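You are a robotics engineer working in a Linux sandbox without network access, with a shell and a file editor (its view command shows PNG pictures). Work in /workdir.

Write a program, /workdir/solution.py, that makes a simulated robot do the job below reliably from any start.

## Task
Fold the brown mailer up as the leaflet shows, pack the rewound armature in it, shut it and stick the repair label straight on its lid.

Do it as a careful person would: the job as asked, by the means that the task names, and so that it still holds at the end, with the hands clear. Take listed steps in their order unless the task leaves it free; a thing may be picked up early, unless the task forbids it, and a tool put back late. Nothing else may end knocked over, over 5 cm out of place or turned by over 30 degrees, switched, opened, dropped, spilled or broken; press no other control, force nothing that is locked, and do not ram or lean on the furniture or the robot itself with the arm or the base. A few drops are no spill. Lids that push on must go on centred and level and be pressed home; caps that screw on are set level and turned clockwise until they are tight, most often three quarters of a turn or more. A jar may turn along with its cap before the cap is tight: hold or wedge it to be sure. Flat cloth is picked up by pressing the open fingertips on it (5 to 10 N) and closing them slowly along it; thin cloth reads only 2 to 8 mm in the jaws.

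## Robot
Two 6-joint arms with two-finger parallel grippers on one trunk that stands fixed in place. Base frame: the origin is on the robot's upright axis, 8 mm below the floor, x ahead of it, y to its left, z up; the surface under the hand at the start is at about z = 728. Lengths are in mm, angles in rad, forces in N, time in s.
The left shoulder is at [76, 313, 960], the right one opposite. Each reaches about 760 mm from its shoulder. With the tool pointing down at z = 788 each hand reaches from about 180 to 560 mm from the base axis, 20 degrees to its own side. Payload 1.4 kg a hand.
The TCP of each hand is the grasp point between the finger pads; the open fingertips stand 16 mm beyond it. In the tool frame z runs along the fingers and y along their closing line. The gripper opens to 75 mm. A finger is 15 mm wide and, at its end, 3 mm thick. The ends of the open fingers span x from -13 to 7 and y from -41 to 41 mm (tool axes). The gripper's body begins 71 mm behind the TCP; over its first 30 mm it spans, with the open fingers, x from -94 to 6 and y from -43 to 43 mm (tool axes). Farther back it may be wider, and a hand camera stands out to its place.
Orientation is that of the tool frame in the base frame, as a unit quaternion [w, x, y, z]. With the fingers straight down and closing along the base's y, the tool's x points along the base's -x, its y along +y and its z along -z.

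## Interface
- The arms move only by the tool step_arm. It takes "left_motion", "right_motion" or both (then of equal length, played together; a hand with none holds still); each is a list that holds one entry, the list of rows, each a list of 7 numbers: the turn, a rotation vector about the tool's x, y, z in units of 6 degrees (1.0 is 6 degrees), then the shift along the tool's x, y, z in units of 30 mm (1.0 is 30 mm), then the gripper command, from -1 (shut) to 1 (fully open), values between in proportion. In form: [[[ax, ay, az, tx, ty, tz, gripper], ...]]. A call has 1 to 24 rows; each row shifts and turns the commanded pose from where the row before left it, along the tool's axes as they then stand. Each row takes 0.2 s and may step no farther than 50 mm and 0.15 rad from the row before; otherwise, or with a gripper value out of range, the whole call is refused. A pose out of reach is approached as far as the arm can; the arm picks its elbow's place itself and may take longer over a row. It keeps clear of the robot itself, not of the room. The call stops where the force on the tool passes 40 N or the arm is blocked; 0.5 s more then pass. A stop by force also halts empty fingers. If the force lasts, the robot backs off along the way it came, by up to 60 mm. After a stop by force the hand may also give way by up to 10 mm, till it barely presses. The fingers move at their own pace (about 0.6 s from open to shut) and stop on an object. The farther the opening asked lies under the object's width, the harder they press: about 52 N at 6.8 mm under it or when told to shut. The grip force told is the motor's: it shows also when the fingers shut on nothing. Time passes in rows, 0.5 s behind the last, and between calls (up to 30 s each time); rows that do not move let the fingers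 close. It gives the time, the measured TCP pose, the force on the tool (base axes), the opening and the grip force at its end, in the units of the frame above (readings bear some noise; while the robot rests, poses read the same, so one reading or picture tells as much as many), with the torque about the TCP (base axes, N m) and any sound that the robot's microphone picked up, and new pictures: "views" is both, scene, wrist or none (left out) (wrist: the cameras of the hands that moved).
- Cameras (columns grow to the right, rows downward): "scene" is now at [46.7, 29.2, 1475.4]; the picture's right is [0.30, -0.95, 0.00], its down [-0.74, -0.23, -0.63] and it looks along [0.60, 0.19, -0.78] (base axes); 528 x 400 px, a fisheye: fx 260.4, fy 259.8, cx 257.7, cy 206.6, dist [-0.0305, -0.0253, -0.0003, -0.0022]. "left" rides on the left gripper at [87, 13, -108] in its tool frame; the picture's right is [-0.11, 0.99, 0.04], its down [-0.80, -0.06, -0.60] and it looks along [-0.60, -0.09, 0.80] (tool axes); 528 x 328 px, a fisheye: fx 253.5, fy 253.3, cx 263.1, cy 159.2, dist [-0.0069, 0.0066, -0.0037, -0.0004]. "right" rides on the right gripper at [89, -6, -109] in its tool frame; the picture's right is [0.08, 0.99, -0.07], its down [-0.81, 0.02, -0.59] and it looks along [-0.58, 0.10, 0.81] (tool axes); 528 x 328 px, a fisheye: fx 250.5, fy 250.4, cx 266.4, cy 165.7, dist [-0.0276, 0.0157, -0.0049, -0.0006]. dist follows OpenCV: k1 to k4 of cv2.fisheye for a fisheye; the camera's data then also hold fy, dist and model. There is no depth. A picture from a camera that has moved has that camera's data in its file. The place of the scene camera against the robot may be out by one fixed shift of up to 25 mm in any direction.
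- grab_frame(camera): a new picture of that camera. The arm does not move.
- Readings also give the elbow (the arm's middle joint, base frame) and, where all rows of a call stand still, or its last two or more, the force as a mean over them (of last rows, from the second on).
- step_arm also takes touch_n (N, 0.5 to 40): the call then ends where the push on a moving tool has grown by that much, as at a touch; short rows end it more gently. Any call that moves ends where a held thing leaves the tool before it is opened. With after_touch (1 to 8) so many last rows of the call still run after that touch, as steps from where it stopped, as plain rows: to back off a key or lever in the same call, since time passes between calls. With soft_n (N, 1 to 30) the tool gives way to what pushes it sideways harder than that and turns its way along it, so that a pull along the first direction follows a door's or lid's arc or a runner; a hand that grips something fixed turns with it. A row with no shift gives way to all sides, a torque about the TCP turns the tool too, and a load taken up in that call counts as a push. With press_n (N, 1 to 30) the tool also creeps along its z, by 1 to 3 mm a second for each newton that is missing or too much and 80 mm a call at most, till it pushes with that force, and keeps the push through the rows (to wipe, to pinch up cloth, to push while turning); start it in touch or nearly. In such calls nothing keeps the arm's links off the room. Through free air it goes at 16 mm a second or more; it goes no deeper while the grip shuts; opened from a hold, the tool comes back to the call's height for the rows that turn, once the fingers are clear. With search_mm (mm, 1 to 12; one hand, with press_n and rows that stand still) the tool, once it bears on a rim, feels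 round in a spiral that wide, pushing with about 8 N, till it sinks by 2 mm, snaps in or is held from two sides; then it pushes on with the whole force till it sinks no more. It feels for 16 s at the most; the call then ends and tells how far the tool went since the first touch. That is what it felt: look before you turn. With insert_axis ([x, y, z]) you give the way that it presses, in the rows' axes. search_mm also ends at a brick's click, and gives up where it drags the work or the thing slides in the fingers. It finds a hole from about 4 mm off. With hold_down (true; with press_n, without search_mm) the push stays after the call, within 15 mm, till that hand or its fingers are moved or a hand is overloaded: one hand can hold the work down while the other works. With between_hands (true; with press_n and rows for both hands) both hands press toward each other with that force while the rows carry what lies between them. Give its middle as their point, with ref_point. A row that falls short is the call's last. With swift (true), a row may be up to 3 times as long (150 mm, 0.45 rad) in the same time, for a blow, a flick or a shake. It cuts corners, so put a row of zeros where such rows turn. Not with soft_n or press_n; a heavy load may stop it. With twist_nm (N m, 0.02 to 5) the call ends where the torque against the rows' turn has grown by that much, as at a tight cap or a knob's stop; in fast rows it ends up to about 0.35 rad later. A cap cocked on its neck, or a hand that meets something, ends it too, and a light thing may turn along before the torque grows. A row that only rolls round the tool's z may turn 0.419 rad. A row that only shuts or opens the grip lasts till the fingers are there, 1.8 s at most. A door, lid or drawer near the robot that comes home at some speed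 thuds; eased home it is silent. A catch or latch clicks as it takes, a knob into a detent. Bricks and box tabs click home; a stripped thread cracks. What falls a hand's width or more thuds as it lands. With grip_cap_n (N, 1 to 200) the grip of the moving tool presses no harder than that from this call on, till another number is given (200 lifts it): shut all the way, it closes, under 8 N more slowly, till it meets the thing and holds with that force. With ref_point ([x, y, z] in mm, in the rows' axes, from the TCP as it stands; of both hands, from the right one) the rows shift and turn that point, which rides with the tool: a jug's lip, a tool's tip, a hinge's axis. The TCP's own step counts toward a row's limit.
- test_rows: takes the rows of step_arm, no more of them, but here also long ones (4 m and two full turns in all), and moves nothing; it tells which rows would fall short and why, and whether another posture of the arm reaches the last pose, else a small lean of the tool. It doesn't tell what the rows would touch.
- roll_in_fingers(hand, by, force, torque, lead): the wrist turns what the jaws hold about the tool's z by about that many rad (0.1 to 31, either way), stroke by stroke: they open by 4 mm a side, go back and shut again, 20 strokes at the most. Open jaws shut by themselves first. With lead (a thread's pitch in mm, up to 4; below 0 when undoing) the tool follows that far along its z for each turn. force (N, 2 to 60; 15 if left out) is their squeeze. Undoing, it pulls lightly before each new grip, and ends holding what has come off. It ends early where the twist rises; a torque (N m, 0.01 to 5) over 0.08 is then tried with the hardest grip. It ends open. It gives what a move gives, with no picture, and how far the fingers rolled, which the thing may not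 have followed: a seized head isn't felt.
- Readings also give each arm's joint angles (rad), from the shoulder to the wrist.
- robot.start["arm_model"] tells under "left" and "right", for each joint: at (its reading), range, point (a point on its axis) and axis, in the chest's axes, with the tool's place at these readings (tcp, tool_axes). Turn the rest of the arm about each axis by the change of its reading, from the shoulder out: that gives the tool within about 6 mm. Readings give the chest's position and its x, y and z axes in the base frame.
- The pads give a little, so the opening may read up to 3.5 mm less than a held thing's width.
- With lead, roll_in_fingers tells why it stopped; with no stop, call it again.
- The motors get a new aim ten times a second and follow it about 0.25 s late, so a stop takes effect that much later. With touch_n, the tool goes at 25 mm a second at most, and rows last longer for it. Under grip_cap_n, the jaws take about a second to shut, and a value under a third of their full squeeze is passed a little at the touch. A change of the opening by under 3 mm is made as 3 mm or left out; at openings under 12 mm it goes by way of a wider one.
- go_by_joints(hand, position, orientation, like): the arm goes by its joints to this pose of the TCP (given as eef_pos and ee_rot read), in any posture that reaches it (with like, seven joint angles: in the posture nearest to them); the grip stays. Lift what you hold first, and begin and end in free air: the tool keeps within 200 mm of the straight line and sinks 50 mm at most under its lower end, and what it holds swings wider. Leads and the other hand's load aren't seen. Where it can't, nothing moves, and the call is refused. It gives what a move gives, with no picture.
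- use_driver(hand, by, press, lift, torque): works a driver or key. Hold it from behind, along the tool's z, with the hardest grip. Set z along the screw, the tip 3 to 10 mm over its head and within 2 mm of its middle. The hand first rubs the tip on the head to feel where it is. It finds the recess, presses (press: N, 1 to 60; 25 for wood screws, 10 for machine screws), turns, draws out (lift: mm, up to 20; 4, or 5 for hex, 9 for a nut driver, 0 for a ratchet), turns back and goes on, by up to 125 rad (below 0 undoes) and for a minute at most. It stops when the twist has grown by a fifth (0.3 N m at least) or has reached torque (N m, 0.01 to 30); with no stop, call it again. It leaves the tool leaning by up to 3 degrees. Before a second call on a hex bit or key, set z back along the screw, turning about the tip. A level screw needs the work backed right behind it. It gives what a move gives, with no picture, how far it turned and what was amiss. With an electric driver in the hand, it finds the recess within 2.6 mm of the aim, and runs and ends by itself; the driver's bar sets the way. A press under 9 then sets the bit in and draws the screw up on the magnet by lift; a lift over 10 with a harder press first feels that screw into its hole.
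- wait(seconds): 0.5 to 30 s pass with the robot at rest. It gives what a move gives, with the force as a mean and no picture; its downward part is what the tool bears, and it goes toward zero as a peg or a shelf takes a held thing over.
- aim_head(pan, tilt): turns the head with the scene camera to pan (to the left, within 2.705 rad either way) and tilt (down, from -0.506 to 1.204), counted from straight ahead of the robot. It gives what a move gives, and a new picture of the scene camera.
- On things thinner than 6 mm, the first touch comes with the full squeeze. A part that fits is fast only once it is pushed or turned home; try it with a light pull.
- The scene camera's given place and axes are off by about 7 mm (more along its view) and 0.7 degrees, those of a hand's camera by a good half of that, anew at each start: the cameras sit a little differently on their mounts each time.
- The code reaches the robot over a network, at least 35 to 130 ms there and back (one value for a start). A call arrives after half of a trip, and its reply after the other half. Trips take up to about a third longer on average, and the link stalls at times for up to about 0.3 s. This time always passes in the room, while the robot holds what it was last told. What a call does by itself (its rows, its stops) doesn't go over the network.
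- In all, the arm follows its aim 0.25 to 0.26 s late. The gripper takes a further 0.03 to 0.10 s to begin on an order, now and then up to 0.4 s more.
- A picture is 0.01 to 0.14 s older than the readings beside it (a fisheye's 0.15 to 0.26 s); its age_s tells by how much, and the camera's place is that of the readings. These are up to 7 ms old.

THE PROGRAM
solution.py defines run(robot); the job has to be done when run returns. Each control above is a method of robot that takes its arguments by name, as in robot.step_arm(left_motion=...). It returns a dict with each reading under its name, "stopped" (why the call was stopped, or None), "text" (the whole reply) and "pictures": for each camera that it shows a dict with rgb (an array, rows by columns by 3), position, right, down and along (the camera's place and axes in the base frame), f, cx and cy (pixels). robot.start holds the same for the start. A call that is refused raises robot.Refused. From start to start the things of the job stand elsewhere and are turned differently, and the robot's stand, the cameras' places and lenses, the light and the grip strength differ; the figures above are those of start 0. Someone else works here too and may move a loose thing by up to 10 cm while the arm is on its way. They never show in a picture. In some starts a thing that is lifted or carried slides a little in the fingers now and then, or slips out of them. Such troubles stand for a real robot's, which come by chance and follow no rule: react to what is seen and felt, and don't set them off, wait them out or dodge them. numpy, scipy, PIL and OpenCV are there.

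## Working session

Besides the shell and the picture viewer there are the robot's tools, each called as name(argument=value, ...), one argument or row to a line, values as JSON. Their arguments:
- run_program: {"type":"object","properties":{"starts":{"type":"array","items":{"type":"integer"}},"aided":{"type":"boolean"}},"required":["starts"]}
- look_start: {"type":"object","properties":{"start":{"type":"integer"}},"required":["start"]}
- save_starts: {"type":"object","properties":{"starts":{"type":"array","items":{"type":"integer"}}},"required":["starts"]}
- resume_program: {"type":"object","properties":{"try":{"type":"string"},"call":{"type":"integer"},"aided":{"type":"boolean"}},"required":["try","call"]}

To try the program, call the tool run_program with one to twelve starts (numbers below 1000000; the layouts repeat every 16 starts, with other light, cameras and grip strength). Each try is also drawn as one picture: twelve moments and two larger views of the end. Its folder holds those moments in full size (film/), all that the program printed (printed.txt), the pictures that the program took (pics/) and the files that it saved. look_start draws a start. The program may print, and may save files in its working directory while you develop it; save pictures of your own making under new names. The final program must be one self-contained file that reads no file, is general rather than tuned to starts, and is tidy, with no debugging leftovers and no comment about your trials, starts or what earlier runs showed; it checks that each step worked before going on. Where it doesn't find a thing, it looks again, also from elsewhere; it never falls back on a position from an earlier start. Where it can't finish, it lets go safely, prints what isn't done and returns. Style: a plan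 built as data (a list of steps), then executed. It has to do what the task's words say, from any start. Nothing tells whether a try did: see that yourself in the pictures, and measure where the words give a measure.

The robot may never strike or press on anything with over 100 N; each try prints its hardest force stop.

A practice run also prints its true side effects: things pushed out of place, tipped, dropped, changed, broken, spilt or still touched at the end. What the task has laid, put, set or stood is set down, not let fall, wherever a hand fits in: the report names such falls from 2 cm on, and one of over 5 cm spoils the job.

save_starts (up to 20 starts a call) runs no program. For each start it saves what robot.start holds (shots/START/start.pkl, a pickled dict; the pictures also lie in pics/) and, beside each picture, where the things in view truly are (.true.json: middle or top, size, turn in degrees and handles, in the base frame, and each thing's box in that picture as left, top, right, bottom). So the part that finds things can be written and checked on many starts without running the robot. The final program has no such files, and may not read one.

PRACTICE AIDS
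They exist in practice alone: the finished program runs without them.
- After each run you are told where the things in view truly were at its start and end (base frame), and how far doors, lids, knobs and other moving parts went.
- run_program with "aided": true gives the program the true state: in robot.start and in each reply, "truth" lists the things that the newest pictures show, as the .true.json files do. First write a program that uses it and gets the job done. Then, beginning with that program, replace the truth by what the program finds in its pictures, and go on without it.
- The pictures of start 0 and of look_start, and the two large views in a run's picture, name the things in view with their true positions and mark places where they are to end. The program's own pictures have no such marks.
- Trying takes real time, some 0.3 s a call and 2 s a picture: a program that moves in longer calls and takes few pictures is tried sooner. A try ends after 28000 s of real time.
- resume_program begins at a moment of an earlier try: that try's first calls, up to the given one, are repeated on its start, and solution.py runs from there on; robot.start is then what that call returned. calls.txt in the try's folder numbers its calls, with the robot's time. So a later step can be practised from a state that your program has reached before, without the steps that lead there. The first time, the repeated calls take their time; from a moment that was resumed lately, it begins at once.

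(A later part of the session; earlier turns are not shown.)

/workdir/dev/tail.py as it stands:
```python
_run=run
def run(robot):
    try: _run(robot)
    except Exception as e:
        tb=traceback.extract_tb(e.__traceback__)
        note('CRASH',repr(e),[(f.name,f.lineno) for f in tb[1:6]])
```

View /workdir/tmp/m.png

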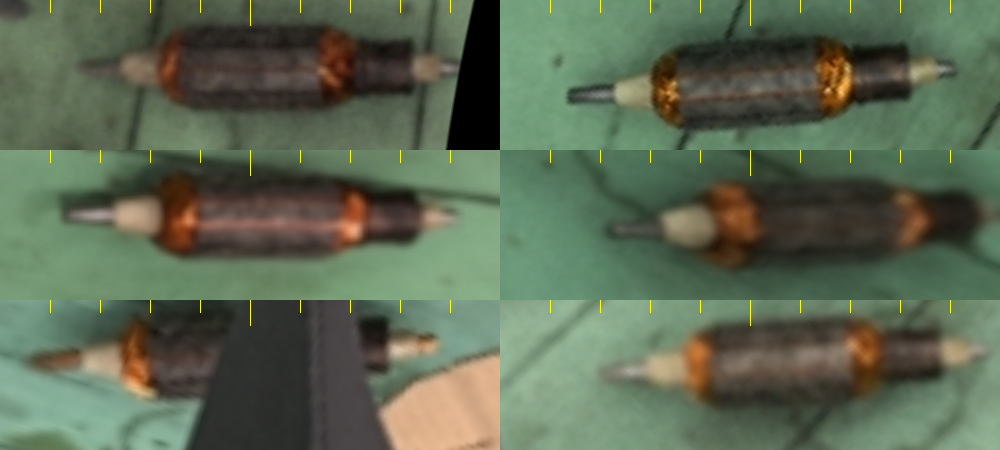

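```bash
cd /workdir && ls . src exp dev && cat build.sh && wc -l src/*.py && cat src/a_base.py src/b_arm.py
```

```text
.:
__pycache__
build.sh
cal
dev
exp
last.sh
pics
runs
shots
solution.py
src
start0
tmp

dev:
arm16.py
cal7.py
col.py
core.py
crop.py
devtools.py
dry.py
ev.py
evfit.py
fit0.py
geo.py
kin0.py
kin1.py
kin2.py
kin3.py
kin4.py
kin5.py
labreach.py
lib0.py
mkset.py
mont.py
reach.py
rec.py
showset.py
stiff.py
tab.py
tail.py
top16.py

exp:
e1.py
e10.py
e11.py
e12.py
e13.py
e14.py
e15.py
e16.py
e17.py
e18.py
e19.py
e2.py
e20.py
e20_latch.py
e21.py
e22.py
e23.py
e24.py
e25.py
e26.py
e27.py
e28.py
e29.py
e3.py
e30.py
e31.py
e32.py
e4.py
e5.py
e6.py
e7.py
e8.py
e9.py

src:
a_base.py
b_arm.py
c_mailer.py
d_vision.py
e_track.py
#!/bin/bash
# build.sh exp.py : development solution
cd /workdir; cat src/[a-y]_*.py dev/rec.py dev/devtools.py "$@" dev/tail.py > solution.py; python3 -m py_compile solution.py
cat src/[a-y]_*.py dev/rec.py dev/devtools.py > dev/core.py
  110 src/a_base.py
  215 src/b_arm.py
   77 src/c_mailer.py
  147 src/d_vision.py
  103 src/e_track.py
  652 total
"""Fold a roll-end mailer, pack an armature in it, shut it and label its lid.

Lengths are in mm, forces in N; angles are in degrees unless they are joint angles or rotation vectors.
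The mailer's own frame has its origin on the bench under the middle of its floor, x along its length,
y toward the lid and z up.
"""
import math
import re
from collections import namedtuple

import cv2
import numpy as np
from scipy import ndimage
from scipy.optimize import least_squares

X, Y, Z = np.eye(3)
ZERO = np.zeros(3)


class Trouble(Exception):
    """A step did not work."""


# ---------------------------------------------------------------- geometry

def vec(*values):
    return np.array(values, float)


def norm(v):
    return float(np.linalg.norm(v))


def unit(v):
    return np.asarray(v, float) / norm(v)


def sin(degrees):
    return math.sin(math.radians(degrees))


def cos(degrees):
    return math.cos(math.radians(degrees))


def bearing(v):
    return math.degrees(math.atan2(v[1], v[0]))


def wrap(degrees, period=360.0):
    return (degrees + period / 2) % period - period / 2


def rotation(rotvec):
    return cv2.Rodrigues(np.asarray(rotvec, float))[0]


def rotvec(matrix):
    """Rotation vector of a matrix, exact also for very small turns."""
    half = vec(matrix[2, 1] - matrix[1, 2], matrix[0, 2] - matrix[2, 0], matrix[1, 0] - matrix[0, 1]) / 2
    sine, cosine = norm(half), (np.trace(matrix) - 1) / 2
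    if cosine < -0.9:
        return cv2.Rodrigues(np.ascontiguousarray(matrix))[0].ravel()
    return half * math.atan2(sine, cosine) / sine if sine > 1e-12 else half


def turn(axis, degrees):
    return rotation(unit(axis) * math.radians(degrees))


class Pose:
    """A frame: its origin p and its axes, the columns of R."""

    def __init__(self, p=ZERO, R=np.eye(3)):
        self.p, self.R = np.array(p, float), np.array(R, float)

    def __call__(self, points):
        return np.asarray(points, float) @ self.R.T + self.p

    def __mul__(self, other):
        return Pose(self(other.p), self.R @ other.R)

    def inverse(self):
        return Pose(-self.R.T @ self.p, self.R.T)

    def nudged(self, twist):
        """Turned about its origin by twist[:3] and shifted by twist[3:]."""
        return Pose(self.p + twist[3:], rotation(twist[:3]) @ self.R)

    def twist_to(self, other):
        return np.r_[rotvec(other.R @ self.R.T), other.p - self.p]

    def toward(self, other, share):
        return self.nudged(share * self.twist_to(other))

    @property
    def yaw(self):
        return bearing(self.R[:, 0])


def flat_pose(x, y, z, yaw):
    return Pose((x, y, z), turn(Z, yaw))


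def hinge(point, axis, degrees):
    """The motion of turning about a line."""
    R = turn(axis, degrees)
    return Pose(np.asarray(point, float) - R @ point, R)


# ---------------------------------------------------------------- the arms

TIP = vec(0, 0, 16)                                  # the fingertips, from the TCP
SPRINGS = vec(80, 80, 80, 10, 10, 10) * 1000         # N mm per rad
STICTION = np.radians([0.15, 0.33, 0.25, 0.23, 0.32, 0.2])
ELBOW_BENT = vec(-9, -9, 0.6, -9, -9, -9)            # a straighter arm is too inexact
LINK_MASSES = vec(1.47, 0.98, 0.47, 0.4, 0.6)
# How far each term of an arm's error is expected to be from nothing.
ERROR_TERMS = {
    "zero": vec(0.01, 0.015, 0.015, 0.06, 0.05, 0.05),
    "sag": vec(0.001, 0.002, 0.002, 0.006, 0.006, 0.006),
    "play": vec(0.001, 0.001, 0.001, 0.003, 0.003, 0.004),
    "shift": vec(15, 15, 15),
    "stand": vec(0.008, 0.008, 0.004, 3, 3, 3),
    "camera": vec(0.006, 0.006, 0.006, 3, 3, 3),
}

# Where the fingertips are to be, the force that they are to exert there, their opening, and a torque (N mm).
Aim = namedtuple("Aim", "pose force gap torque", defaults=(ZERO, None, ZERO))


def between(a, b, share):
    return Aim(a.pose.toward(b.pose, share), *(u + share * (v - u) for u, v in zip(a[1:], b[1:])))


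class Arm:
    """Kinematics of one arm, with the errors between its readings and where it truly is."""

    def __init__(self, name, start):
        model = start["arm_model"][name]
        used = [i for i, (low, high) in enumerate(model["range"]) if high > low]
        chest = vec(*start["chest position"])
        self.name, self.used = name, used
        self.side = 1 if name == "left" else -1
        self.rest = vec(*model["at"])[used]
        self.low, self.high = np.array(model["range"])[used].T
        self.points = np.array(model["point"])[used] + chest
        self.axes = np.array([unit(model["axis"][i]) for i in used])
        u, _, v = np.linalg.svd(np.array(model["tool_axes"]).T)
        self.tool = Pose(model["tcp"] + chest, u @ v) * Pose(TIP)
        self.errors = {key: 0 * spread for key, spread in ERROR_TERMS.items()}
        self.q = self.rest.copy()
        self.read(start)
        self.command = self.reading
        self.aim = Aim(self.pose, ZERO, 75.0)
        self.aim_q = self.q.copy()
        self.lead = np.zeros(6)
        self.trim = np.zeros(6)

    def chain(self, q):
        """Joint points, joint axes and the fingertips' pose by the maker's model."""
        R, t, points, axes = np.eye(3), ZERO, [], []
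        for point, axis, angle in zip(self.points, self.axes, q - self.rest):
            points.append(R @ point + t)
            axes.append(R @ axis)
            R = R @ rotation(axis * angle)
            t = points[-1] - R @ point
        return np.array(points), np.array(axes), Pose(t, R) * self.tool

    def jacobian(self, q):
        points, axes, tip = self.chain(q)
        return np.c_[axes, np.cross(axes, tip.p - points)].T

    def posture(self, q):
        """What the errors depend on: gravity's torque on each joint and the joints' rates per shift of the tool."""
        points, axes, tip = self.chain(q)
        middles = np.vstack([(points[1:4] + points[2:5]) / 2, points[5], tip((-40, 0, -96))])
        moments = np.array([LINK_MASSES[max(j - 1, 0):] @ (middles[max(j - 1, 0):] - points[j]) for j in range(6)])
        torque = 0.00981 * (axes[:, 1] * moments[:, 0] - axes[:, 0] * moments[:, 1])
        return torque, np.linalg.pinv(np.c_[axes, np.cross(axes, tip.p - points)].T)[:, 3:]

    def true_pose(self, q, errors=None, posture=None):
        """Where the fingertips truly are at the joint readings q."""
        e = errors or self.errors
        torque, rates = posture or self.posture(q)
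        tip = self.chain(q + e["zero"] + e["sag"] * torque + e["play"] * np.tanh(torque / 0.05))[2]
        # The shift fades where the arm is nearly stretched.
        shift = e["shift"] * min(1.0, 0.1 / (np.abs(rates @ e["shift"]).max() + 1e-9))
        lean = rotation(e["stand"][:3])
        return Pose(self.points[0] + lean @ (tip.p - self.points[0]) + e["stand"][3:] + shift, lean @ tip.R)

    def solve(self, pose, q, true=True):
        """Joint readings near q that give the pose, and whether they do. Out of reach, the tool leans."""
        weights = vec(40, 40, 40, 1, 1, 1)
        low, high = (np.maximum(self.low + 0.04, ELBOW_BENT), self.high - 0.04) if true else (-9.0, 9.0)
        for _ in range(40):
            twist = (self.true_pose(q) if true else self.chain(q)[2]).twist_to(pose)
            if norm(twist * weights) < 0.005:
                break
            J = self.jacobian(q) * weights[:, None]
            for _ in range(3):
                step = np.linalg.solve(J.T @ J + 4 * np.eye(6), J.T @ (twist * weights))
                J[:, ((q <= low) & (step < 0)) | ((q >= high) & (step > 0))] = 0
            last, q = q, np.clip(q + step * min(1.0, 0.3 / np.abs(step).max()), low, high)
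            if np.abs(q - last).max() < 1e-5:
                break
        return q, norm(twist[:3]) < 0.01 and norm(twist[3:]) < 1.0

    def read(self, reply):
        w, *xyz = reply[self.name + "_ee_rot"]
        R = rotation(unit(xyz) * 2 * math.atan2(norm(xyz), w))
        self.reading = Pose(reply[self.name + "_eef_pos"], R) * Pose(TIP)
        self.q = self.solve(self.reading, vec(*reply[self.name + "_joint angles"])[self.used], true=False)[0]
        self.gap = reply[self.name + "_grip_width"]
        self.pose = self.true_pose(self.q)

    def push(self):
        """The force that the joints' springs put on the fingertips."""
        strain = self.solve(self.command, self.q, true=False)[0] - self.q
        levers = self.jacobian(self.q)[3:].T / SPRINGS[:, None]
        return np.linalg.lstsq(levers, strain, rcond=None)[0]

    def row_to(self, aim):
        """Make aim the arm's aim; gives the row that commands it."""
        q, reached = self.solve(aim.pose, self.aim_q)
        if not reached:
            unreached(self, aim, q)
        self.lead = np.clip(self.lead + 2 * (q - self.aim_q), -STICTION, STICTION)
        self.trim = self.trim * math.exp(-norm(q - self.aim_q) / 0.15)
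        self.aim, self.aim_q = aim, q
        strained = q + self.lead + self.trim + self.jacobian(q).T @ np.r_[aim.torque, aim.force] / SPRINGS
        step = self.command.inverse() * self.chain(np.clip(strained, self.low + 0.01, self.high - 0.01))[2]
        step = Pose(TIP) * step * Pose(-TIP)
        spin = rotvec(step.R)
        share = min(1.0, 0.149 / (norm(spin) + 1e-9), 49.5 / (norm(step.p) + 1e-9))
        self.command = self.command * Pose(-TIP) * Pose(share * step.p, rotation(share * spin)) * Pose(TIP)
        return [float(v) for v in (*(share * spin / math.radians(6)), *(share * step.p / 30), aim.gap / 37.5 - 1)]


class Rig:
    """Both arms, moved by aims."""

    def __init__(self, robot):
        self.robot = robot
        self.left, self.right = self.arms = [Arm(name, robot.start) for name in ("left", "right")]
        self.heard = ""

    def take(self, reply):
        for arm in self.arms:
            arm.read(reply)
        self.heard += reply["text"]
        return reply

    def move(self, aims, speed=150.0, pause=0, **options):
        """Take each arm through its list of aims; the lists are played together."""
        aims = {arm: [path] if isinstance(path, Aim) else list(path) for arm, path in aims.items()}
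        last = {arm: arm.aim for arm in aims}
        steps = []
        for k in range(max(map(len, aims.values()))):
            goal = {arm: path[min(k, len(path) - 1)] for arm, path in aims.items()}
            goal = {arm: aim._replace(gap=last[arm].gap) if aim.gap is None else aim for arm, aim in goal.items()}
            count = max(self.rows_between(last[arm], goal[arm], speed) for arm in aims)
            for share in np.arange(1, count + 1) / count:
                steps.append({arm: between(last[arm], aim, share) for arm, aim in goal.items()})
            last = goal
        steps += [last] * pause
        while steps:
            rows = {arm.name + "_motion": [[arm.row_to(step[arm]) for step in steps[:24]]] for arm in steps[0]}
            reply = self.take(self.robot.step_arm(**rows, **options))
            if not reply["stopped"] and "short by" not in reply["text"]:
                steps = steps[24:]
                continue
            note("STOPPED", reply["stopped"], [l for l in reply["text"].split("\n") if "short by" in l])
            kept = {arm: arm.aim for arm in self.arms}
            for arm in self.arms:
                self.rebase(arm)
            # A flap that springs away from the closing jaws is reported like a lost load.
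            sprung = re.search(r"row (\d+).*left the tool", reply["stopped"] or "")
            if not sprung:
                raise Trouble("an arm was stopped on its way")
            steps = [{**kept, **step} for step in steps[int(sprung.group(1)):] or [last]]

    @staticmethod
    def rows_between(a, b, speed):
        twist = a.pose.twist_to(b.pose)
        way = max(norm(twist[3:]), 240 * norm(twist[:3]), abs(b.gap - a.gap))
        return max(1, math.ceil(way / (0.2 * speed)), math.ceil(norm(b.force - a.force) / 3))

    @staticmethod
    def rebase(arm):
        """After a stop the command lies where the tool got to."""
        arm.command, arm.aim_q = arm.reading, arm.q.copy()
        arm.aim = Aim(arm.pose, ZERO, arm.aim.gap)
        arm.lead, arm.trim = np.zeros(6), np.zeros(6)

    def jump(self, arm, pose):
        """Go by the joints through free air; the command is then known exactly."""
        q, _ = arm.solve(pose, vec(0, 0.5, 1.5, 1.0, 1.57, 0))
        command = arm.chain(q)[2]
        spin = rotvec(command.R)
        quaternion = [math.cos(norm(spin) / 2), *(unit(spin) * math.sin(norm(spin) / 2))]
        like = np.zeros(7)
        like[arm.used] = q
        self.take(self.robot.go_by_joints(hand=arm.name, position=command(-TIP).tolist(),
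                                          orientation=[float(v) for v in quaternion], like=like.tolist()))
        self.rebase(arm)
        arm.command, arm.aim_q, arm.aim = command, q, arm.aim._replace(pose=pose)

    def settle(self, *arms, within=0.8, tries=4):
        """In free air, trim the commands until the fingertips are at their aims."""
        for _ in range(tries):
            off = [arm for arm in arms if norm(arm.pose.p - arm.aim.pose.p) > within]
            if not off:
                return
            for arm in off:
                arm.trim = np.clip(arm.trim + 0.7 * (arm.aim_q - arm.q), -0.03, 0.03)
            self.move({arm: arm.aim for arm in off})


def hand(heading, pitch=0.0, roll=0.0):
    """Axes of a hand that points down. Its camera looks toward heading; pitch swings the fingertips
    forward, roll swings them to the left."""
    return turn(Z, heading) @ turn(X, roll) @ turn(Y, -pitch) @ np.diag([-1.0, 1.0, -1.0])
```

```bash
cd /workdir && cat src/c_mailer.py src/d_vision.py src/e_track.py
```

```text
# ---------------------------------------------------------------- the mailer

CARD = 3.0                                           # thickness
FRONT_Y, BACK_Y, LID_Y, TUCK_Y, END_Y = -46.4, 46.4, 105.4, 195.2, 247.4
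WING_X, EAR_X, OUTER_X, TOP_X, INNER_X, END_X = 87.0, 95.0, 98.2, 157.3, 164.0, 221.5
WALL = 58.5                                          # from a wall's crease to its upper edge

# A panel hangs on its parent by a crease through point along axis. Its outline runs clockwise in the flat blank.
Panel = namedtuple("Panel", "parent point axis outline")


def mirrored(outline):
    return [(-x, y) for x, y in reversed(outline)]


def make_panels():
    def whole(half):
        return half + mirrored(half)

    panels = {
        "floor": Panel(None, (0, 0), X, whole([(OUTER_X, BACK_Y), (OUTER_X, FRONT_Y)])),
        "front": Panel("floor", (0, FRONT_Y), -X,
                       whole([(EAR_X, FRONT_Y), (EAR_X, -104.8), (11, -104.8), (8, -97.5), (2, -94.3)])),
        "back": Panel("floor", (0, BACK_Y), X, whole([(EAR_X, LID_Y), (EAR_X, BACK_Y)])),
        "lid": Panel("back", (0, LID_Y), X, whole([(WING_X, TUCK_Y), (WING_X, LID_Y)])),
        "tuck": Panel("lid", (0, TUCK_Y), X,
                      whole([(60, END_Y), (69, 245.5), (76, 241), (81, 234), (83, 226), (83, TUCK_Y)])),
    }
    right = {
        "outer": ("floor", OUTER_X, [(OUTER_X, 48), (TOP_X, 48), (TOP_X, -48), (OUTER_X, -48)]),
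        "top": ("outer", TOP_X, [(TOP_X, 44), (INNER_X, 44), (INNER_X, -44), (TOP_X, -44)]),
        "inner": ("top", INNER_X, [(INNER_X, 43.8), (END_X, 41.5), (END_X, -41.5), (INNER_X, -43.8)]),
        "front ear": ("front", EAR_X, [(EAR_X, -49.5), (133, -49.5), (136.5, -53), (136.5, -87.5), (111, -102.3),
                                       (EAR_X, -103)]),
        "back ear": ("back", EAR_X, [(EAR_X, 103), (111, 102.3), (136.5, 87.5), (136.5, 53), (133, 49.5),
                                     (EAR_X, 49.5)]),
        "wing": ("lid", WING_X, [(WING_X, 187.5), (137, 171), (137, 146), (129, 134.5), (119, 123.5), (108, 115),
                                 (97, 110), (WING_X, 108)]),
    }
    for side in (1, -1):
        for name, (parent, x, outline) in right.items():
            panels[name, side] = Panel((parent, side) if parent in right else parent, (side * x, 0), -side * Y,
                                       outline if side > 0 else mirrored(outline))
    return panels


PANELS = make_panels()


def panel_poses(folds):
    """For each panel the motion that takes it from the flat blank to its place; folds holds the creases' angles."""
    poses = {None: Pose()}
    for name, panel in PANELS.items():
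        poses[name] = poses[panel.parent] * hinge((*panel.point, CARD / 2), panel.axis, folds.get(name, 0.0))
    del poses[None]
    return poses


def edge_marks(name, step=4.0):
    """Points along a panel's outline in the flat blank, their outward normals, and which lie on a free edge."""
    outline = np.array(PANELS[name].outline, float)
    points, normals = [], []
    for a, b in zip(outline, np.roll(outline, -1, axis=0)):
        count = int(norm(b - a) // step)
        points += [a + (b - a) * (k + 0.5) / count for k in range(count)]
        normals += [unit((a[1] - b[1], b[0] - a[0]))] * count
    points, normals = np.array(points), np.array(normals)
    free = [all(cv2.pointPolygonTest(np.float32(panel.outline), tuple(map(float, beyond)), False) < 0
                for panel in PANELS.values()) for beyond in points + 4 * normals]
    return np.c_[points, np.full(len(points), CARD / 2)], np.c_[normals, np.zeros(len(points))], np.array(free)


MARKS = {name: edge_marks(name) for name in PANELS}
BLANK_POINTS = np.vstack([points[free] for points, _, free in MARKS.values()])
BLANK_NORMALS = np.vstack([normals[free] for _, normals, free in MARKS.values()])


# ---------------------------------------------------------------- pictures

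class View:
    """A picture, and the pose (right, down, along) of the camera that took it."""

    def __init__(self, picture):
        self.rgb = np.ascontiguousarray(picture["rgb"])
        self.smooth = cv2.GaussianBlur(self.rgb.astype(np.float32), (0, 0), 0.6)
        self.focus, self.middle = vec(picture["f"], picture["fy"]), vec(picture["cx"], picture["cy"])
        self.lens = np.r_[np.asarray(picture["dist"])[::-1], 1.0]
        u, _, v = np.linalg.svd(np.c_[picture["right"], picture["down"], picture["along"]])
        self.pose = self.told = Pose(picture["position"], u @ v)

    def project(self, points, pose=None):
        pose = pose or self.pose
        local = (np.asarray(points, float) - pose.p) @ pose.R
        across = np.hypot(local[..., 0], local[..., 1]) + 1e-9
        angle = np.arctan2(across, local[..., 2])
        radius = angle * np.polyval(self.lens, np.minimum(angle, 1.3) ** 2)
        return self.middle + self.focus * local[..., :2] * (radius / across)[..., None]

    def rays(self, pixels):
        flat = (np.asarray(pixels, float) - self.middle) / self.focus
        angle = radius = np.linalg.norm(flat, axis=-1, keepdims=True) + 1e-9
        for _ in range(12):
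            angle = radius / np.polyval(self.lens, np.minimum(angle, 1.3) ** 2)
        return np.concatenate([flat * np.sin(angle) / radius, np.cos(angle)], axis=-1) @ self.pose.R.T

    def on_level(self, pixels, z):
        rays = self.rays(pixels)
        return self.pose.p + rays * (z - self.pose.p[2]) / rays[..., 2:]

    def sample(self, pixels, image=None):
        pixels = np.asarray(pixels, np.float32)
        return cv2.remap(self.smooth if image is None else image, pixels[..., 0], pixels[..., 1], cv2.INTER_LINEAR)

    def tints(self):
        """How much warmer (red over blue) and redder (red over green) than the green bench each pixel is."""
        red, green, blue = np.moveaxis(np.log(self.smooth + 4), 2, 0)
        lit = self.smooth[..., 1] > 50
        bench = lit & (red - green < np.percentile((red - green)[lit], 15))
        return red - blue - np.median((red - blue)[bench]), red - green - np.median((red - green)[bench])

    def card_evidence(self):
        """1 on brown card, -1 on what lies behind it, and about 0 on the dark hands, which may hide it."""
        warm, red = self.tints()
        card = np.clip(np.minimum((warm - WARM) / 0.08, (red - RED) / 0.08), -1, 1)
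        dark = (red > 0.15) & (self.smooth[..., 1] < 80) | (self.smooth[..., 1] < 20)
        return np.float32(np.where(dark & (card < 0), 0.1 * card, card))

WARM,RED=.36,.24
def redness(colours):
    """Above zero on brown card, below on the green bench."""
    return (colours[..., 0] - colours[..., 1]) / (colours[..., 0] + colours[..., 1] + 10)


def peak_of(scores):
    """For each row the place of its highest score, between the columns, and whether that is a true peak."""
    best = scores.argmax(axis=1)
    rows, k = np.arange(len(best)), np.clip(best, 1, scores.shape[1] - 2)
    before, at, after = scores[rows, k - 1], scores[rows, k], scores[rows, k + 1]
    return k + np.clip((before - after) / (2 * (before - 2 * at + after) - 1e-9), -0.5, 0.5), k == best


def across_edges(view, pose, points, normals, along):
    """The pixels of edge points and the unit directions in the picture that lead outward across the edge."""
    pixels = view.project(points, pose)
    tangents = view.project(points + along, pose) - pixels
    across = np.c_[-tangents[:, 1], tangents[:, 0]] / (np.linalg.norm(tangents, axis=1, keepdims=True) + 1e-9)
    outward = ((view.project(points + normals, pose) - pixels) * across).sum(axis=1)
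    return pixels, across * np.sign(outward)[:, None]


# A camera's pose in the mailer's frame, the weights of a twist away from it, and the share of the outline found.
Sighting = namedtuple("Sighting", "pose weights found")


def sight_blank(view, box, reaches=(25, 15, 8, 4, 3)):
    """Fit the camera's pose to the outline of the flat blank, which is expected at box."""
    pose = guess = box.inverse() * view.pose
    for reach in reaches:
        # An edge that faces the camera shows down to the bench; any other ends at the card's top.
        facing = ((pose.p - BLANK_POINTS) * BLANK_NORMALS).sum(axis=1) > 0
        points = BLANK_POINTS + np.where(facing, -CARD / 2, CARD / 2)[:, None] * Z
        pixels, across = across_edges(view, pose, points, BLANK_NORMALS, np.cross(BLANK_NORMALS, Z))
        steps = np.arange(-reach - 3, reach + 3.01, 0.5)
        colours = view.sample(pixels[:, None] + steps[None, :, None] * across[:, None])
        red, light, tint = redness(colours), colours.max(axis=2), colours[..., 0] - colours[..., 1]
        card_to_bench = (red[:, :-12] > -0.02) & (red[:, 12:] < -0.06) & (light[:, :-12] > 70) & (light[:, 12:] > 55)
        scores = np.where(card_to_bench, tint[:, 4:-8] - tint[:, 8:-4], 0)
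        place, good = peak_of(scores)
        good &= scores.max(axis=1) > 10
        edges = (pixels + (steps[6] + 0.5 * place)[:, None] * across)[good]

        def misses(twist):
            moved = pose.nudged(twist)
            return np.r_[((view.project(points[good], moved) - edges) * across[good]).sum(axis=1),
                         guess.twist_to(moved) / (0.1, 0.1, 0.1, 30, 30, 30)]

        fit = least_squares(misses, np.zeros(6), loss="cauchy", f_scale=max(0.5, reach / 5),
                            x_scale=(0.01, 0.01, 0.01, 2, 2, 2))
        pose = pose.nudged(fit.x)
    spread = 0.3 * np.linalg.pinv(fit.jac.T @ fit.jac) + np.diag(vec(0.0015, 0.0015, 0.0015, 0.4, 0.4, 0.4) ** 2)
    return Sighting(pose, np.linalg.cholesky(np.linalg.inv(spread)).T, np.sum(abs(fit.fun[:-6]) < 1) / len(points))


# One look at the blank by a hand's camera: the joint readings, the camera's told place on the hand, what it saw.
Shot = namedtuple("Shot", "arm q mount sighting")


def mounted(tip, mount, error):
    return tip * mount.nudged(error)


def calibrate(arms, shots, touches, box, box_spread=(20, 20, 20, 3)):
    """Fit the arms' errors and the blank's pose to the shots, and to touches (arm, q, height) of the fingertips."""
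    spreads = np.concatenate(list(ERROR_TERMS.values()))
    cuts = np.cumsum([len(spread) for spread in ERROR_TERMS.values()])[:-1]
    postures = [shot.arm.posture(shot.q) for shot in shots]

    def unpack(x):
        errors = {arm: dict(zip(ERROR_TERMS, np.split(part * spreads, cuts)))
                  for arm, part in zip(arms, np.split(x[4:], len(arms)))}
        return flat_pose(*(np.r_[box.p, box.yaw] + x[:4] * box_spread)), errors

    def misses(x):
        place, errors = unpack(x)
        out = [x]
        for (arm, q, mount, sighting), posture in zip(shots, postures):
            camera = mounted(arm.true_pose(q, errors[arm], posture), mount, errors[arm]["camera"])
            out.append(sighting.weights @ sighting.pose.twist_to(place.inverse() * camera))
        for arm, q, height in touches:
            out.append([(lowest_point(arm.true_pose(q, errors[arm]))[2] - place.p[2] - height) / 0.3])
        return np.concatenate(out)

    fit = least_squares(misses, np.zeros(4 + len(arms) * len(spreads)), loss="soft_l1", f_scale=2.0, max_nfev=12)
    place, errors = unpack(fit.x)
    for arm in arms:
        arm.errors = errors[arm]
    return place, float(np.sqrt(np.mean(fit.fun[len(fit.x):] ** 2)))


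def lowest_point(tip):
    corners = tip([(x, y, 0) for x in (-4, 6) for y in (-3, 3)])
    return corners[corners[:, 2].argmin()]


# ---------------------------------------------------------------- following the mailer while it is folded

NAMES = list(PANELS)
CORNERS = [np.array([(x, y, z) for x, y in panel.outline for z in (0, CARD)]) for panel in PANELS.values()]
EDGE_POINTS, EDGE_NORMALS, EDGE_FREE = (np.concatenate(part) for part in zip(*MARKS.values()))
EDGE_OWNERS = np.concatenate([np.full(len(points), k) for k, (points, _, _) in enumerate(MARKS.values())])
HALF = 260                                           # half the side of the maps below, at 1 mm a cell


def panel_map():
    cells = np.full((2 * HALF, 2 * HALF), 255, np.uint8)
    for k, panel in enumerate(PANELS.values()):
        cv2.fillPoly(cells, [np.int32(np.round(panel.outline)) + HALF], k)
    return cells


PANEL_MAP = panel_map()


class CloseUp:
    """A view redrawn without the lens's bend, centred on a point, with 1 mm to a pixel at that point."""

    def __init__(self, view, point):
        along = unit(point - view.pose.p)
        right = unit(np.cross(view.pose.R[:, 1], along))
        self.pose = Pose(view.pose.p, np.c_[right, np.cross(along, right), along])
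        self.focus = max(150.0, norm(point - view.pose.p))
        self.weight = min(1.0, 300 / self.focus)
        rows, columns = np.mgrid[-HALF:HALF, -HALF:HALF]
        pixels = view.project(self.pose(np.dstack([columns, rows, np.full(rows.shape, self.focus)])))
        self.evidence = view.sample(pixels, view.card_evidence())
        self.shade = view.sample(pixels, np.log(view.smooth[..., :2].sum(axis=2) + 30))

    def project(self, points):
        local = (points - self.pose.p) @ self.pose.R
        return HALF + self.focus * local[..., :2] / np.maximum(local[..., 2:], 10)

    def outline_score(self, slabs):
        """How much more card than background the slabs cover."""
        mask = np.zeros(self.evidence.shape, np.uint8)
        for corners in slabs:
            cv2.fillConvexPoly(mask, cv2.convexHull(np.int32(16 * self.project(corners))), 1, shift=4)
        return cv2.mean(self.evidence, mask)[0] * cv2.countNonZero(mask)

    def edge_score(self, origins, axes):
        """How well the panels' visible edges lie on changes of shade within the card."""
        R, eye = axes[EDGE_OWNERS], self.pose.p
        points = origins[EDGE_OWNERS] + np.einsum("nij,nj->ni", R, EDGE_POINTS)
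        outward, face = np.einsum("nij,nj->ni", R, EDGE_NORMALS), R[:, :, 2]
        rays = points - eye
        corner = -np.sign((rays * outward).sum(axis=1) * (rays * face).sum(axis=1))
        points = points + (CARD / 2 * corner * EDGE_FREE)[:, None] * face
        eyes, flat_rays = np.einsum("kij,ki->kj", axes, eye - origins)[:, None], (points - eye) @ axes
        share = (CARD / 2 - eyes[..., 2]) / (flat_rays[..., 2] + 1e-9)
        x, y = (np.clip(eyes[..., k] + share * flat_rays[..., k] + HALF + 0.5, 0, 2 * HALF - 1).astype(int)
                for k in (0, 1))
        seen = ~((PANEL_MAP[y, x] == np.arange(len(axes))[:, None]) & (share > 0) & (share < 0.98)).any(axis=0)
        pixels = self.project(points[seen])
        tangents = self.project(points[seen] + np.cross(outward[seen], face[seen])) - pixels
        lengths = np.linalg.norm(tangents, axis=1) + 1e-6
        across = 1.2 * np.c_[-tangents[:, 1], tangents[:, 0]] / lengths[:, None]
        sides = np.float32([pixels + across, pixels - across])
        shade, evidence = (cv2.remap(image, sides, None, cv2.INTER_LINEAR) for image in (self.shade, self.evidence))
        step = np.tanh(abs(shade[0] - shade[1]) / 0.15) * (evidence.min(axis=0) > 0) - 0.25 * (evidence.min(axis=0) > 0)
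        return float(step @ np.minimum(lengths, 1.0))


def likeness(close_ups, box, folds):
    poses = [box * pose for pose in panel_poses(folds).values()]
    slabs = [pose(corners) for pose, corners in zip(poses, CORNERS)]
    origins, axes = np.array([pose.p for pose in poses]), np.array([pose.R for pose in poses])
    return sum(view.weight * (view.outline_score(slabs) + EDGE_WEIGHT * view.edge_score(origins, axes)) for view in close_ups)

EDGE_WEIGHT=10

def fit_mailer(views, box, folds, ranges, reach=12.0):
    """The mailer's pose and folds that explain the views best; ranges names the creases that may have moved."""
    close_ups = [CloseUp(view, box((0, 10, 45))) for view in views]

    def unpack(x):
        return flat_pose(x[0], x[1], box.p[2], x[2]), {**folds, **dict(zip(ranges, x[3:]))}

    def score(x):
        return likeness(close_ups, *unpack(x))

    best = vec(*box.p[:2], box.yaw, *(np.clip(folds.get(name, 0), *ranges[name]) for name in ranges))
    low, high = np.array([*zip(best[:3] - (reach, reach, reach / 2), best[:3] + (reach, reach, reach / 2)),
                          *ranges.values()]).T
    steps = vec(3, 3, 1.5, *[3] * len(ranges))
    for k in 2 * [*range(3, len(best)), 0, 1, 2]:
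        trials = np.tile(best, (int((high[k] - low[k]) / steps[k]) + 2, 1))
        trials[1:, k] = np.linspace(low[k], high[k], len(trials) - 1)
        best = max(trials, key=score)
    # Then a cloud of trials shrinks onto its best members.
    dice, spread = np.random.default_rng(0), np.diag((0.6 * steps) ** 2)
    for _ in range(12):
        trials = dice.multivariate_normal(best, spread, 24)
        elite = np.array(sorted(trials, key=score)[-5:])
        spread = 0.6 * spread + 0.4 * (elite - best).T @ (elite - best) / len(elite)
        best = elite.mean(axis=0)
    return unpack(best)
```

```bash
cd /workdir && cat dev/rec.py dev/devtools.py dev/tail.py dev/dry.py dev/geo.py last.sh
```

```text
import pickle as _pk
class Rec:
    """development wrapper: logs every call and reply"""
    def __init__(s,r):
        s._r=r; s.start=r.start; s.Refused=r.Refused; s.n=0; s.tag=''
        s.f=open('log.pkl','wb'); _pk.dump(('start',{},r.start,''),s.f); s.f.flush()
    def __getattr__(s,name):
        f=getattr(s._r,name)
        def g(**kw):
            s.n+=1
            o=f(**kw); _pk.dump((name,kw,o,s.tag),s.f); s.f.flush(); return o
        return g
import sys, pickle, re, traceback
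np.set_printoptions(precision=1, suppress=True, linewidth=200)
def note(*a):
    print(re.sub(r' +',' ',' '.join(f'{x:.1f}' if isinstance(x,float) else str(x) for x in a)).replace('[ ','['),flush=True)
def dev_start(robot):
    sys.stdout=open('out.txt','w',buffering=1)
    return Rec(robot)
SHORT={'front wall':'F','back wall':'B','lid':'lid','tuck flap':'tuck'}
for s_ in ('left','right'):
    for a_,b_ in (('outer wall','o'),('wall top','t'),('inner wall','i'),('front ear','fe'),('back ear','be'),('lid wing','w')): SHORT[s_+' '+a_]=s_[0].upper()+b_
_SEEN={}; _ALL={}
def truth(rig,cams=('scene',),tag='',show=True):
    T={}; rig.robot.tag=tag
    for c in cams:
        for t in rig.robot.grab_frame(camera=c).get('truth',[]): T[t['name']]=t
    rig.robot.tag=''
    m=T.get('brown mailer')
    for n,sg in (('front',-1),('back',1)):
        w=T.get(f'brown mailer {n} wall')
        if w and not m:
            yaw=bearing(sg*vec(*w['axis'])); m={'centre':w['pivot']-sg*46.4*turn(Z,yaw)[:,1],'yaw':yaw,'tilt':0}
    ang={SHORT[n[13:]]:int(t['now']) for n,t in T.items() if 'now' in t}
    box=flat_pose(m['centre'][0],m['centre'][1],m['centre'][2]-1.4,m['yaw']) if m else None
    snd=re.findall(r'^.*(?:sound|heard).*$',rig.heard,re.M); rig.heard=''
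    if m: ang['box']=tuple(int(v) for v in (*m['centre'],m['yaw'],m['tilt']))
    if show:
        new={k:v for k,v in sorted(ang.items()) if np.abs(np.subtract(v,_SEEN.get(k,0))).max()>1}; _SEEN.update(new)
        note(f'#{rig.robot.n}',tag,' '.join(f'{k}={v}' for k,v in new.items()),*snd)
    _ALL.update(ang); ang=dict(_ALL)
    return box,ang,T
def dev_rig(robot,start):
    robot=dev_start(robot); rig=Rig(robot); errs,p,yaw=pickle.load(open(f'/workdir/cal/{start}.pkl','rb'))
    for a,e in zip(rig.arms,errs): a.errors=e; a.read(robot.start); rig.rebase(a)
    rig.box=flat_pose(*p,yaw); return rig
def AT(rig,p,R,F=ZERO,gap=None): return Aim(rig.box*Pose(p,R),rig.box.R@vec(*F),gap)
def where(rig,a): return f"{a.name[0]} {(rig.box.inverse()*a.pose).p} F{rig.box.R.T@a.push()}"
import os
def mark(rig,name):
    st=[{k:v for k,v in a.__dict__.items()} for a in rig.arms]
    def enc(v):
        if isinstance(v,Pose): return ('P',v.p,v.R)
        if isinstance(v,Aim): return ('A',[enc(u) for u in v])
        return ('V',v)
    extra={k:enc(v) for k,v in rig.__dict__.items() if k not in('robot','left','right','arms')}
    pickle.dump(([{k:enc(v) for k,v in s.items()} for s in st],extra,rig.robot.n),open(f'/workdir/cal/{name}.pkl','wb'))
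    note('MARK',name,rig.robot.n)
def resume(robot,name):
    robot=dev_start(robot); st,extra,n=pickle.load(open(f'/workdir/cal/{name}.pkl','rb'))
    def dec(v): return Pose(v[1],v[2]) if v[0]=='P' else Aim(*[dec(u) for u in v[1]]) if v[0]=='A' else v[1]
    rig=Rig.__new__(Rig); rig.robot=robot; robot.n=n; rig.arms=[]
    for s in st:
        a=Arm.__new__(Arm); a.__dict__.update({k:dec(v) for k,v in s.items()}); rig.arms.append(a)
    rig.left,rig.right=rig.arms; rig.__dict__.update({k:dec(v) for k,v in extra.items()}); return rig
def upd(rig,tag='',cams=('right','left','scene')):
    b,ang,_=truth(rig,cams,tag)
    if b: rig.box=flat_pose(*b.p[:2],rig.box.p[2],b.yaw)
    return ang
_UN=[0]
def unreached(a,aim,q):
    t=a.true_pose(q).twist_to(aim.pose); _UN[0]+=1
    if _UN[0]%10==1: note('unreached',a.name,aim.pose.p,np.degrees(q),np.degrees(norm(t[:3])),norm(t[3:]))
DRY=False
_run=run
def run(robot):
    try: _run(robot)
    except Exception as e:
        tb=traceback.extract_tb(e.__traceback__)
        note('CRASH',repr(e),[(f.name,f.lineno) for f in tb[1:6]])
"""dry.py : run solution.py without the robot; reports reach and clearances"""
import sys,io,types,numpy as np
sys.path.insert(0,'/workdir'); import solution as S
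class Fake:
    start=None; Refused=RuntimeError; n=0; tag=''
    def __getattr__(s,k): return lambda **kw:{'text':'','stopped':None}
S.dev_start=lambda r:r
HAND=np.array([(x,y,z) for x,ys,z in ((6,43,-87),(-94,43,-87),(6,43,-117),(-94,43,-117),(105,25,-110),(105,25,-145)) for y in(-ys,ys)],float)
def check(rig,a,aim,q,ok):
    P=np.vstack([aim.pose(HAND)]); pts=a.chain(q)[0]; msg=[]
    if not ok: t=a.true_pose(q).twist_to(aim.pose); msg.append(f'UNREACHED {np.degrees(S.norm(t[:3])):.0f}deg {S.norm(t[3:]):.0f}mm q={np.degrees(q).round()}')
    if P[:,2].min()<rig.box.p[2]+8: msg.append(f'table {P[:,2].min()-rig.box.p[2]:.0f}')
    d=lambda p:np.hypot(np.maximum(p[:,0]-160,0),np.maximum(p[:,2]-893,0)).min()
    c=min(d(P[P[:,2]>845]) if (P[:,2]>845).any() else 99,d(pts[3:])-35)
    if c<15: msg.append(f'plate {c:.0f}')
    return msg
def move(rig,aims,speed=150,pause=0,**o):
    for a,path in aims.items():
        path=[path] if isinstance(path,S.Aim) else list(path); out=[]
        for k,aim in enumerate(path):
            if aim.gap is None: aim=aim._replace(gap=a.aim.gap)
            last=a.aim
            for s in (.34,.67,1):
                m=S.between(last,aim,s); a.aim_q,ok=a.solve(m.pose,a.aim_q)
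            msg=check(rig,a,aim,a.aim_q,ok); a.aim=aim; a.q=a.aim_q; a.pose=aim.pose; a.gap=aim.gap
            if msg: out.append((k,msg))
        if out:
            f=sys._getframe(1); print(f.f_code.co_name,f.f_lineno,a.name,f'{len(out)}/{len(path)}',out[0],out[-1] if len(out)>1 else '')
def jump(rig,a,pose):
    a.aim_q,_=a.solve(pose,S.vec(0,.5,1.5,1,1.57,0)); a.aim=a.aim._replace(pose=pose); move(rig,{a:a.aim})
S.Rig.move=move; S.Rig.jump=jump; S.Rig.settle=lambda *a,**k:None; S.mark=lambda *a:None; S.note=lambda *a:None; S.where=lambda *a:''
S.Rig.take=lambda s,r:r; S.DRY=True
import collections; S.upd=lambda *a,**k:collections.defaultdict(lambda:85); S.truth=lambda *a,**k:(None,{},{})
if __name__=='__main__': S._run(Fake())
import pickle,json,numpy as np,cv2
def load(s):
    d=pickle.load(open(f'/workdir/shots/{s}/start.pkl','rb'))
    T={}
    for c in ['scene','left','right']:
        for t in json.load(open(f'/workdir/shots/{s}/pics/000_{c}.true.json'))['things']: T[t['name']]=t
    return d,T
def project(p,P):
    P=np.asarray(P,float)-p['position']
    x,y,z=P@p['right'],P@p['down'],P@p['along']
    r=np.hypot(x,y)+1e-9; t=np.arctan2(r,z); k=p['dist']
    td=t*(1+k[0]*t**2+k[1]*t**4+k[2]*t**6+k[3]*t**8)
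    return np.stack([p['cx']+p['f']*td*x/r,p['cy']+p['fy']*td*y/r],-1)
def ray(p,uv):
    uv=np.asarray(uv,float); a=(uv[...,0]-p['cx'])/p['f']; b=(uv[...,1]-p['cy'])/p['fy']
    td=np.hypot(a,b)+1e-9; t=td.copy(); k=p['dist']
    for _ in range(12): t=td/(1+k[0]*t**2+k[1]*t**4+k[2]*t**6+k[3]*t**8)
    s=np.sin(t)/td
    return (a*s)[...,None]*np.array(p['right'])+(b*s)[...,None]*np.array(p['down'])+np.cos(t)[...,None]*np.array(p['along'])
def onz(p,uv,z):
    d=ray(p,uv); return p['position']+d*((z-p['position'][2])/d[...,2:3])
import glob
def log(run):
    f=open(glob.glob(f'/workdir/runs/{run}*/log.pkl')[0],'rb'); out=[]
    while True:
        try: out.append(pickle.load(f))
        except Exception: return out
#!/bin/bash
cat $(ls -d /workdir/runs/*/ | tail -1)out.txt
```

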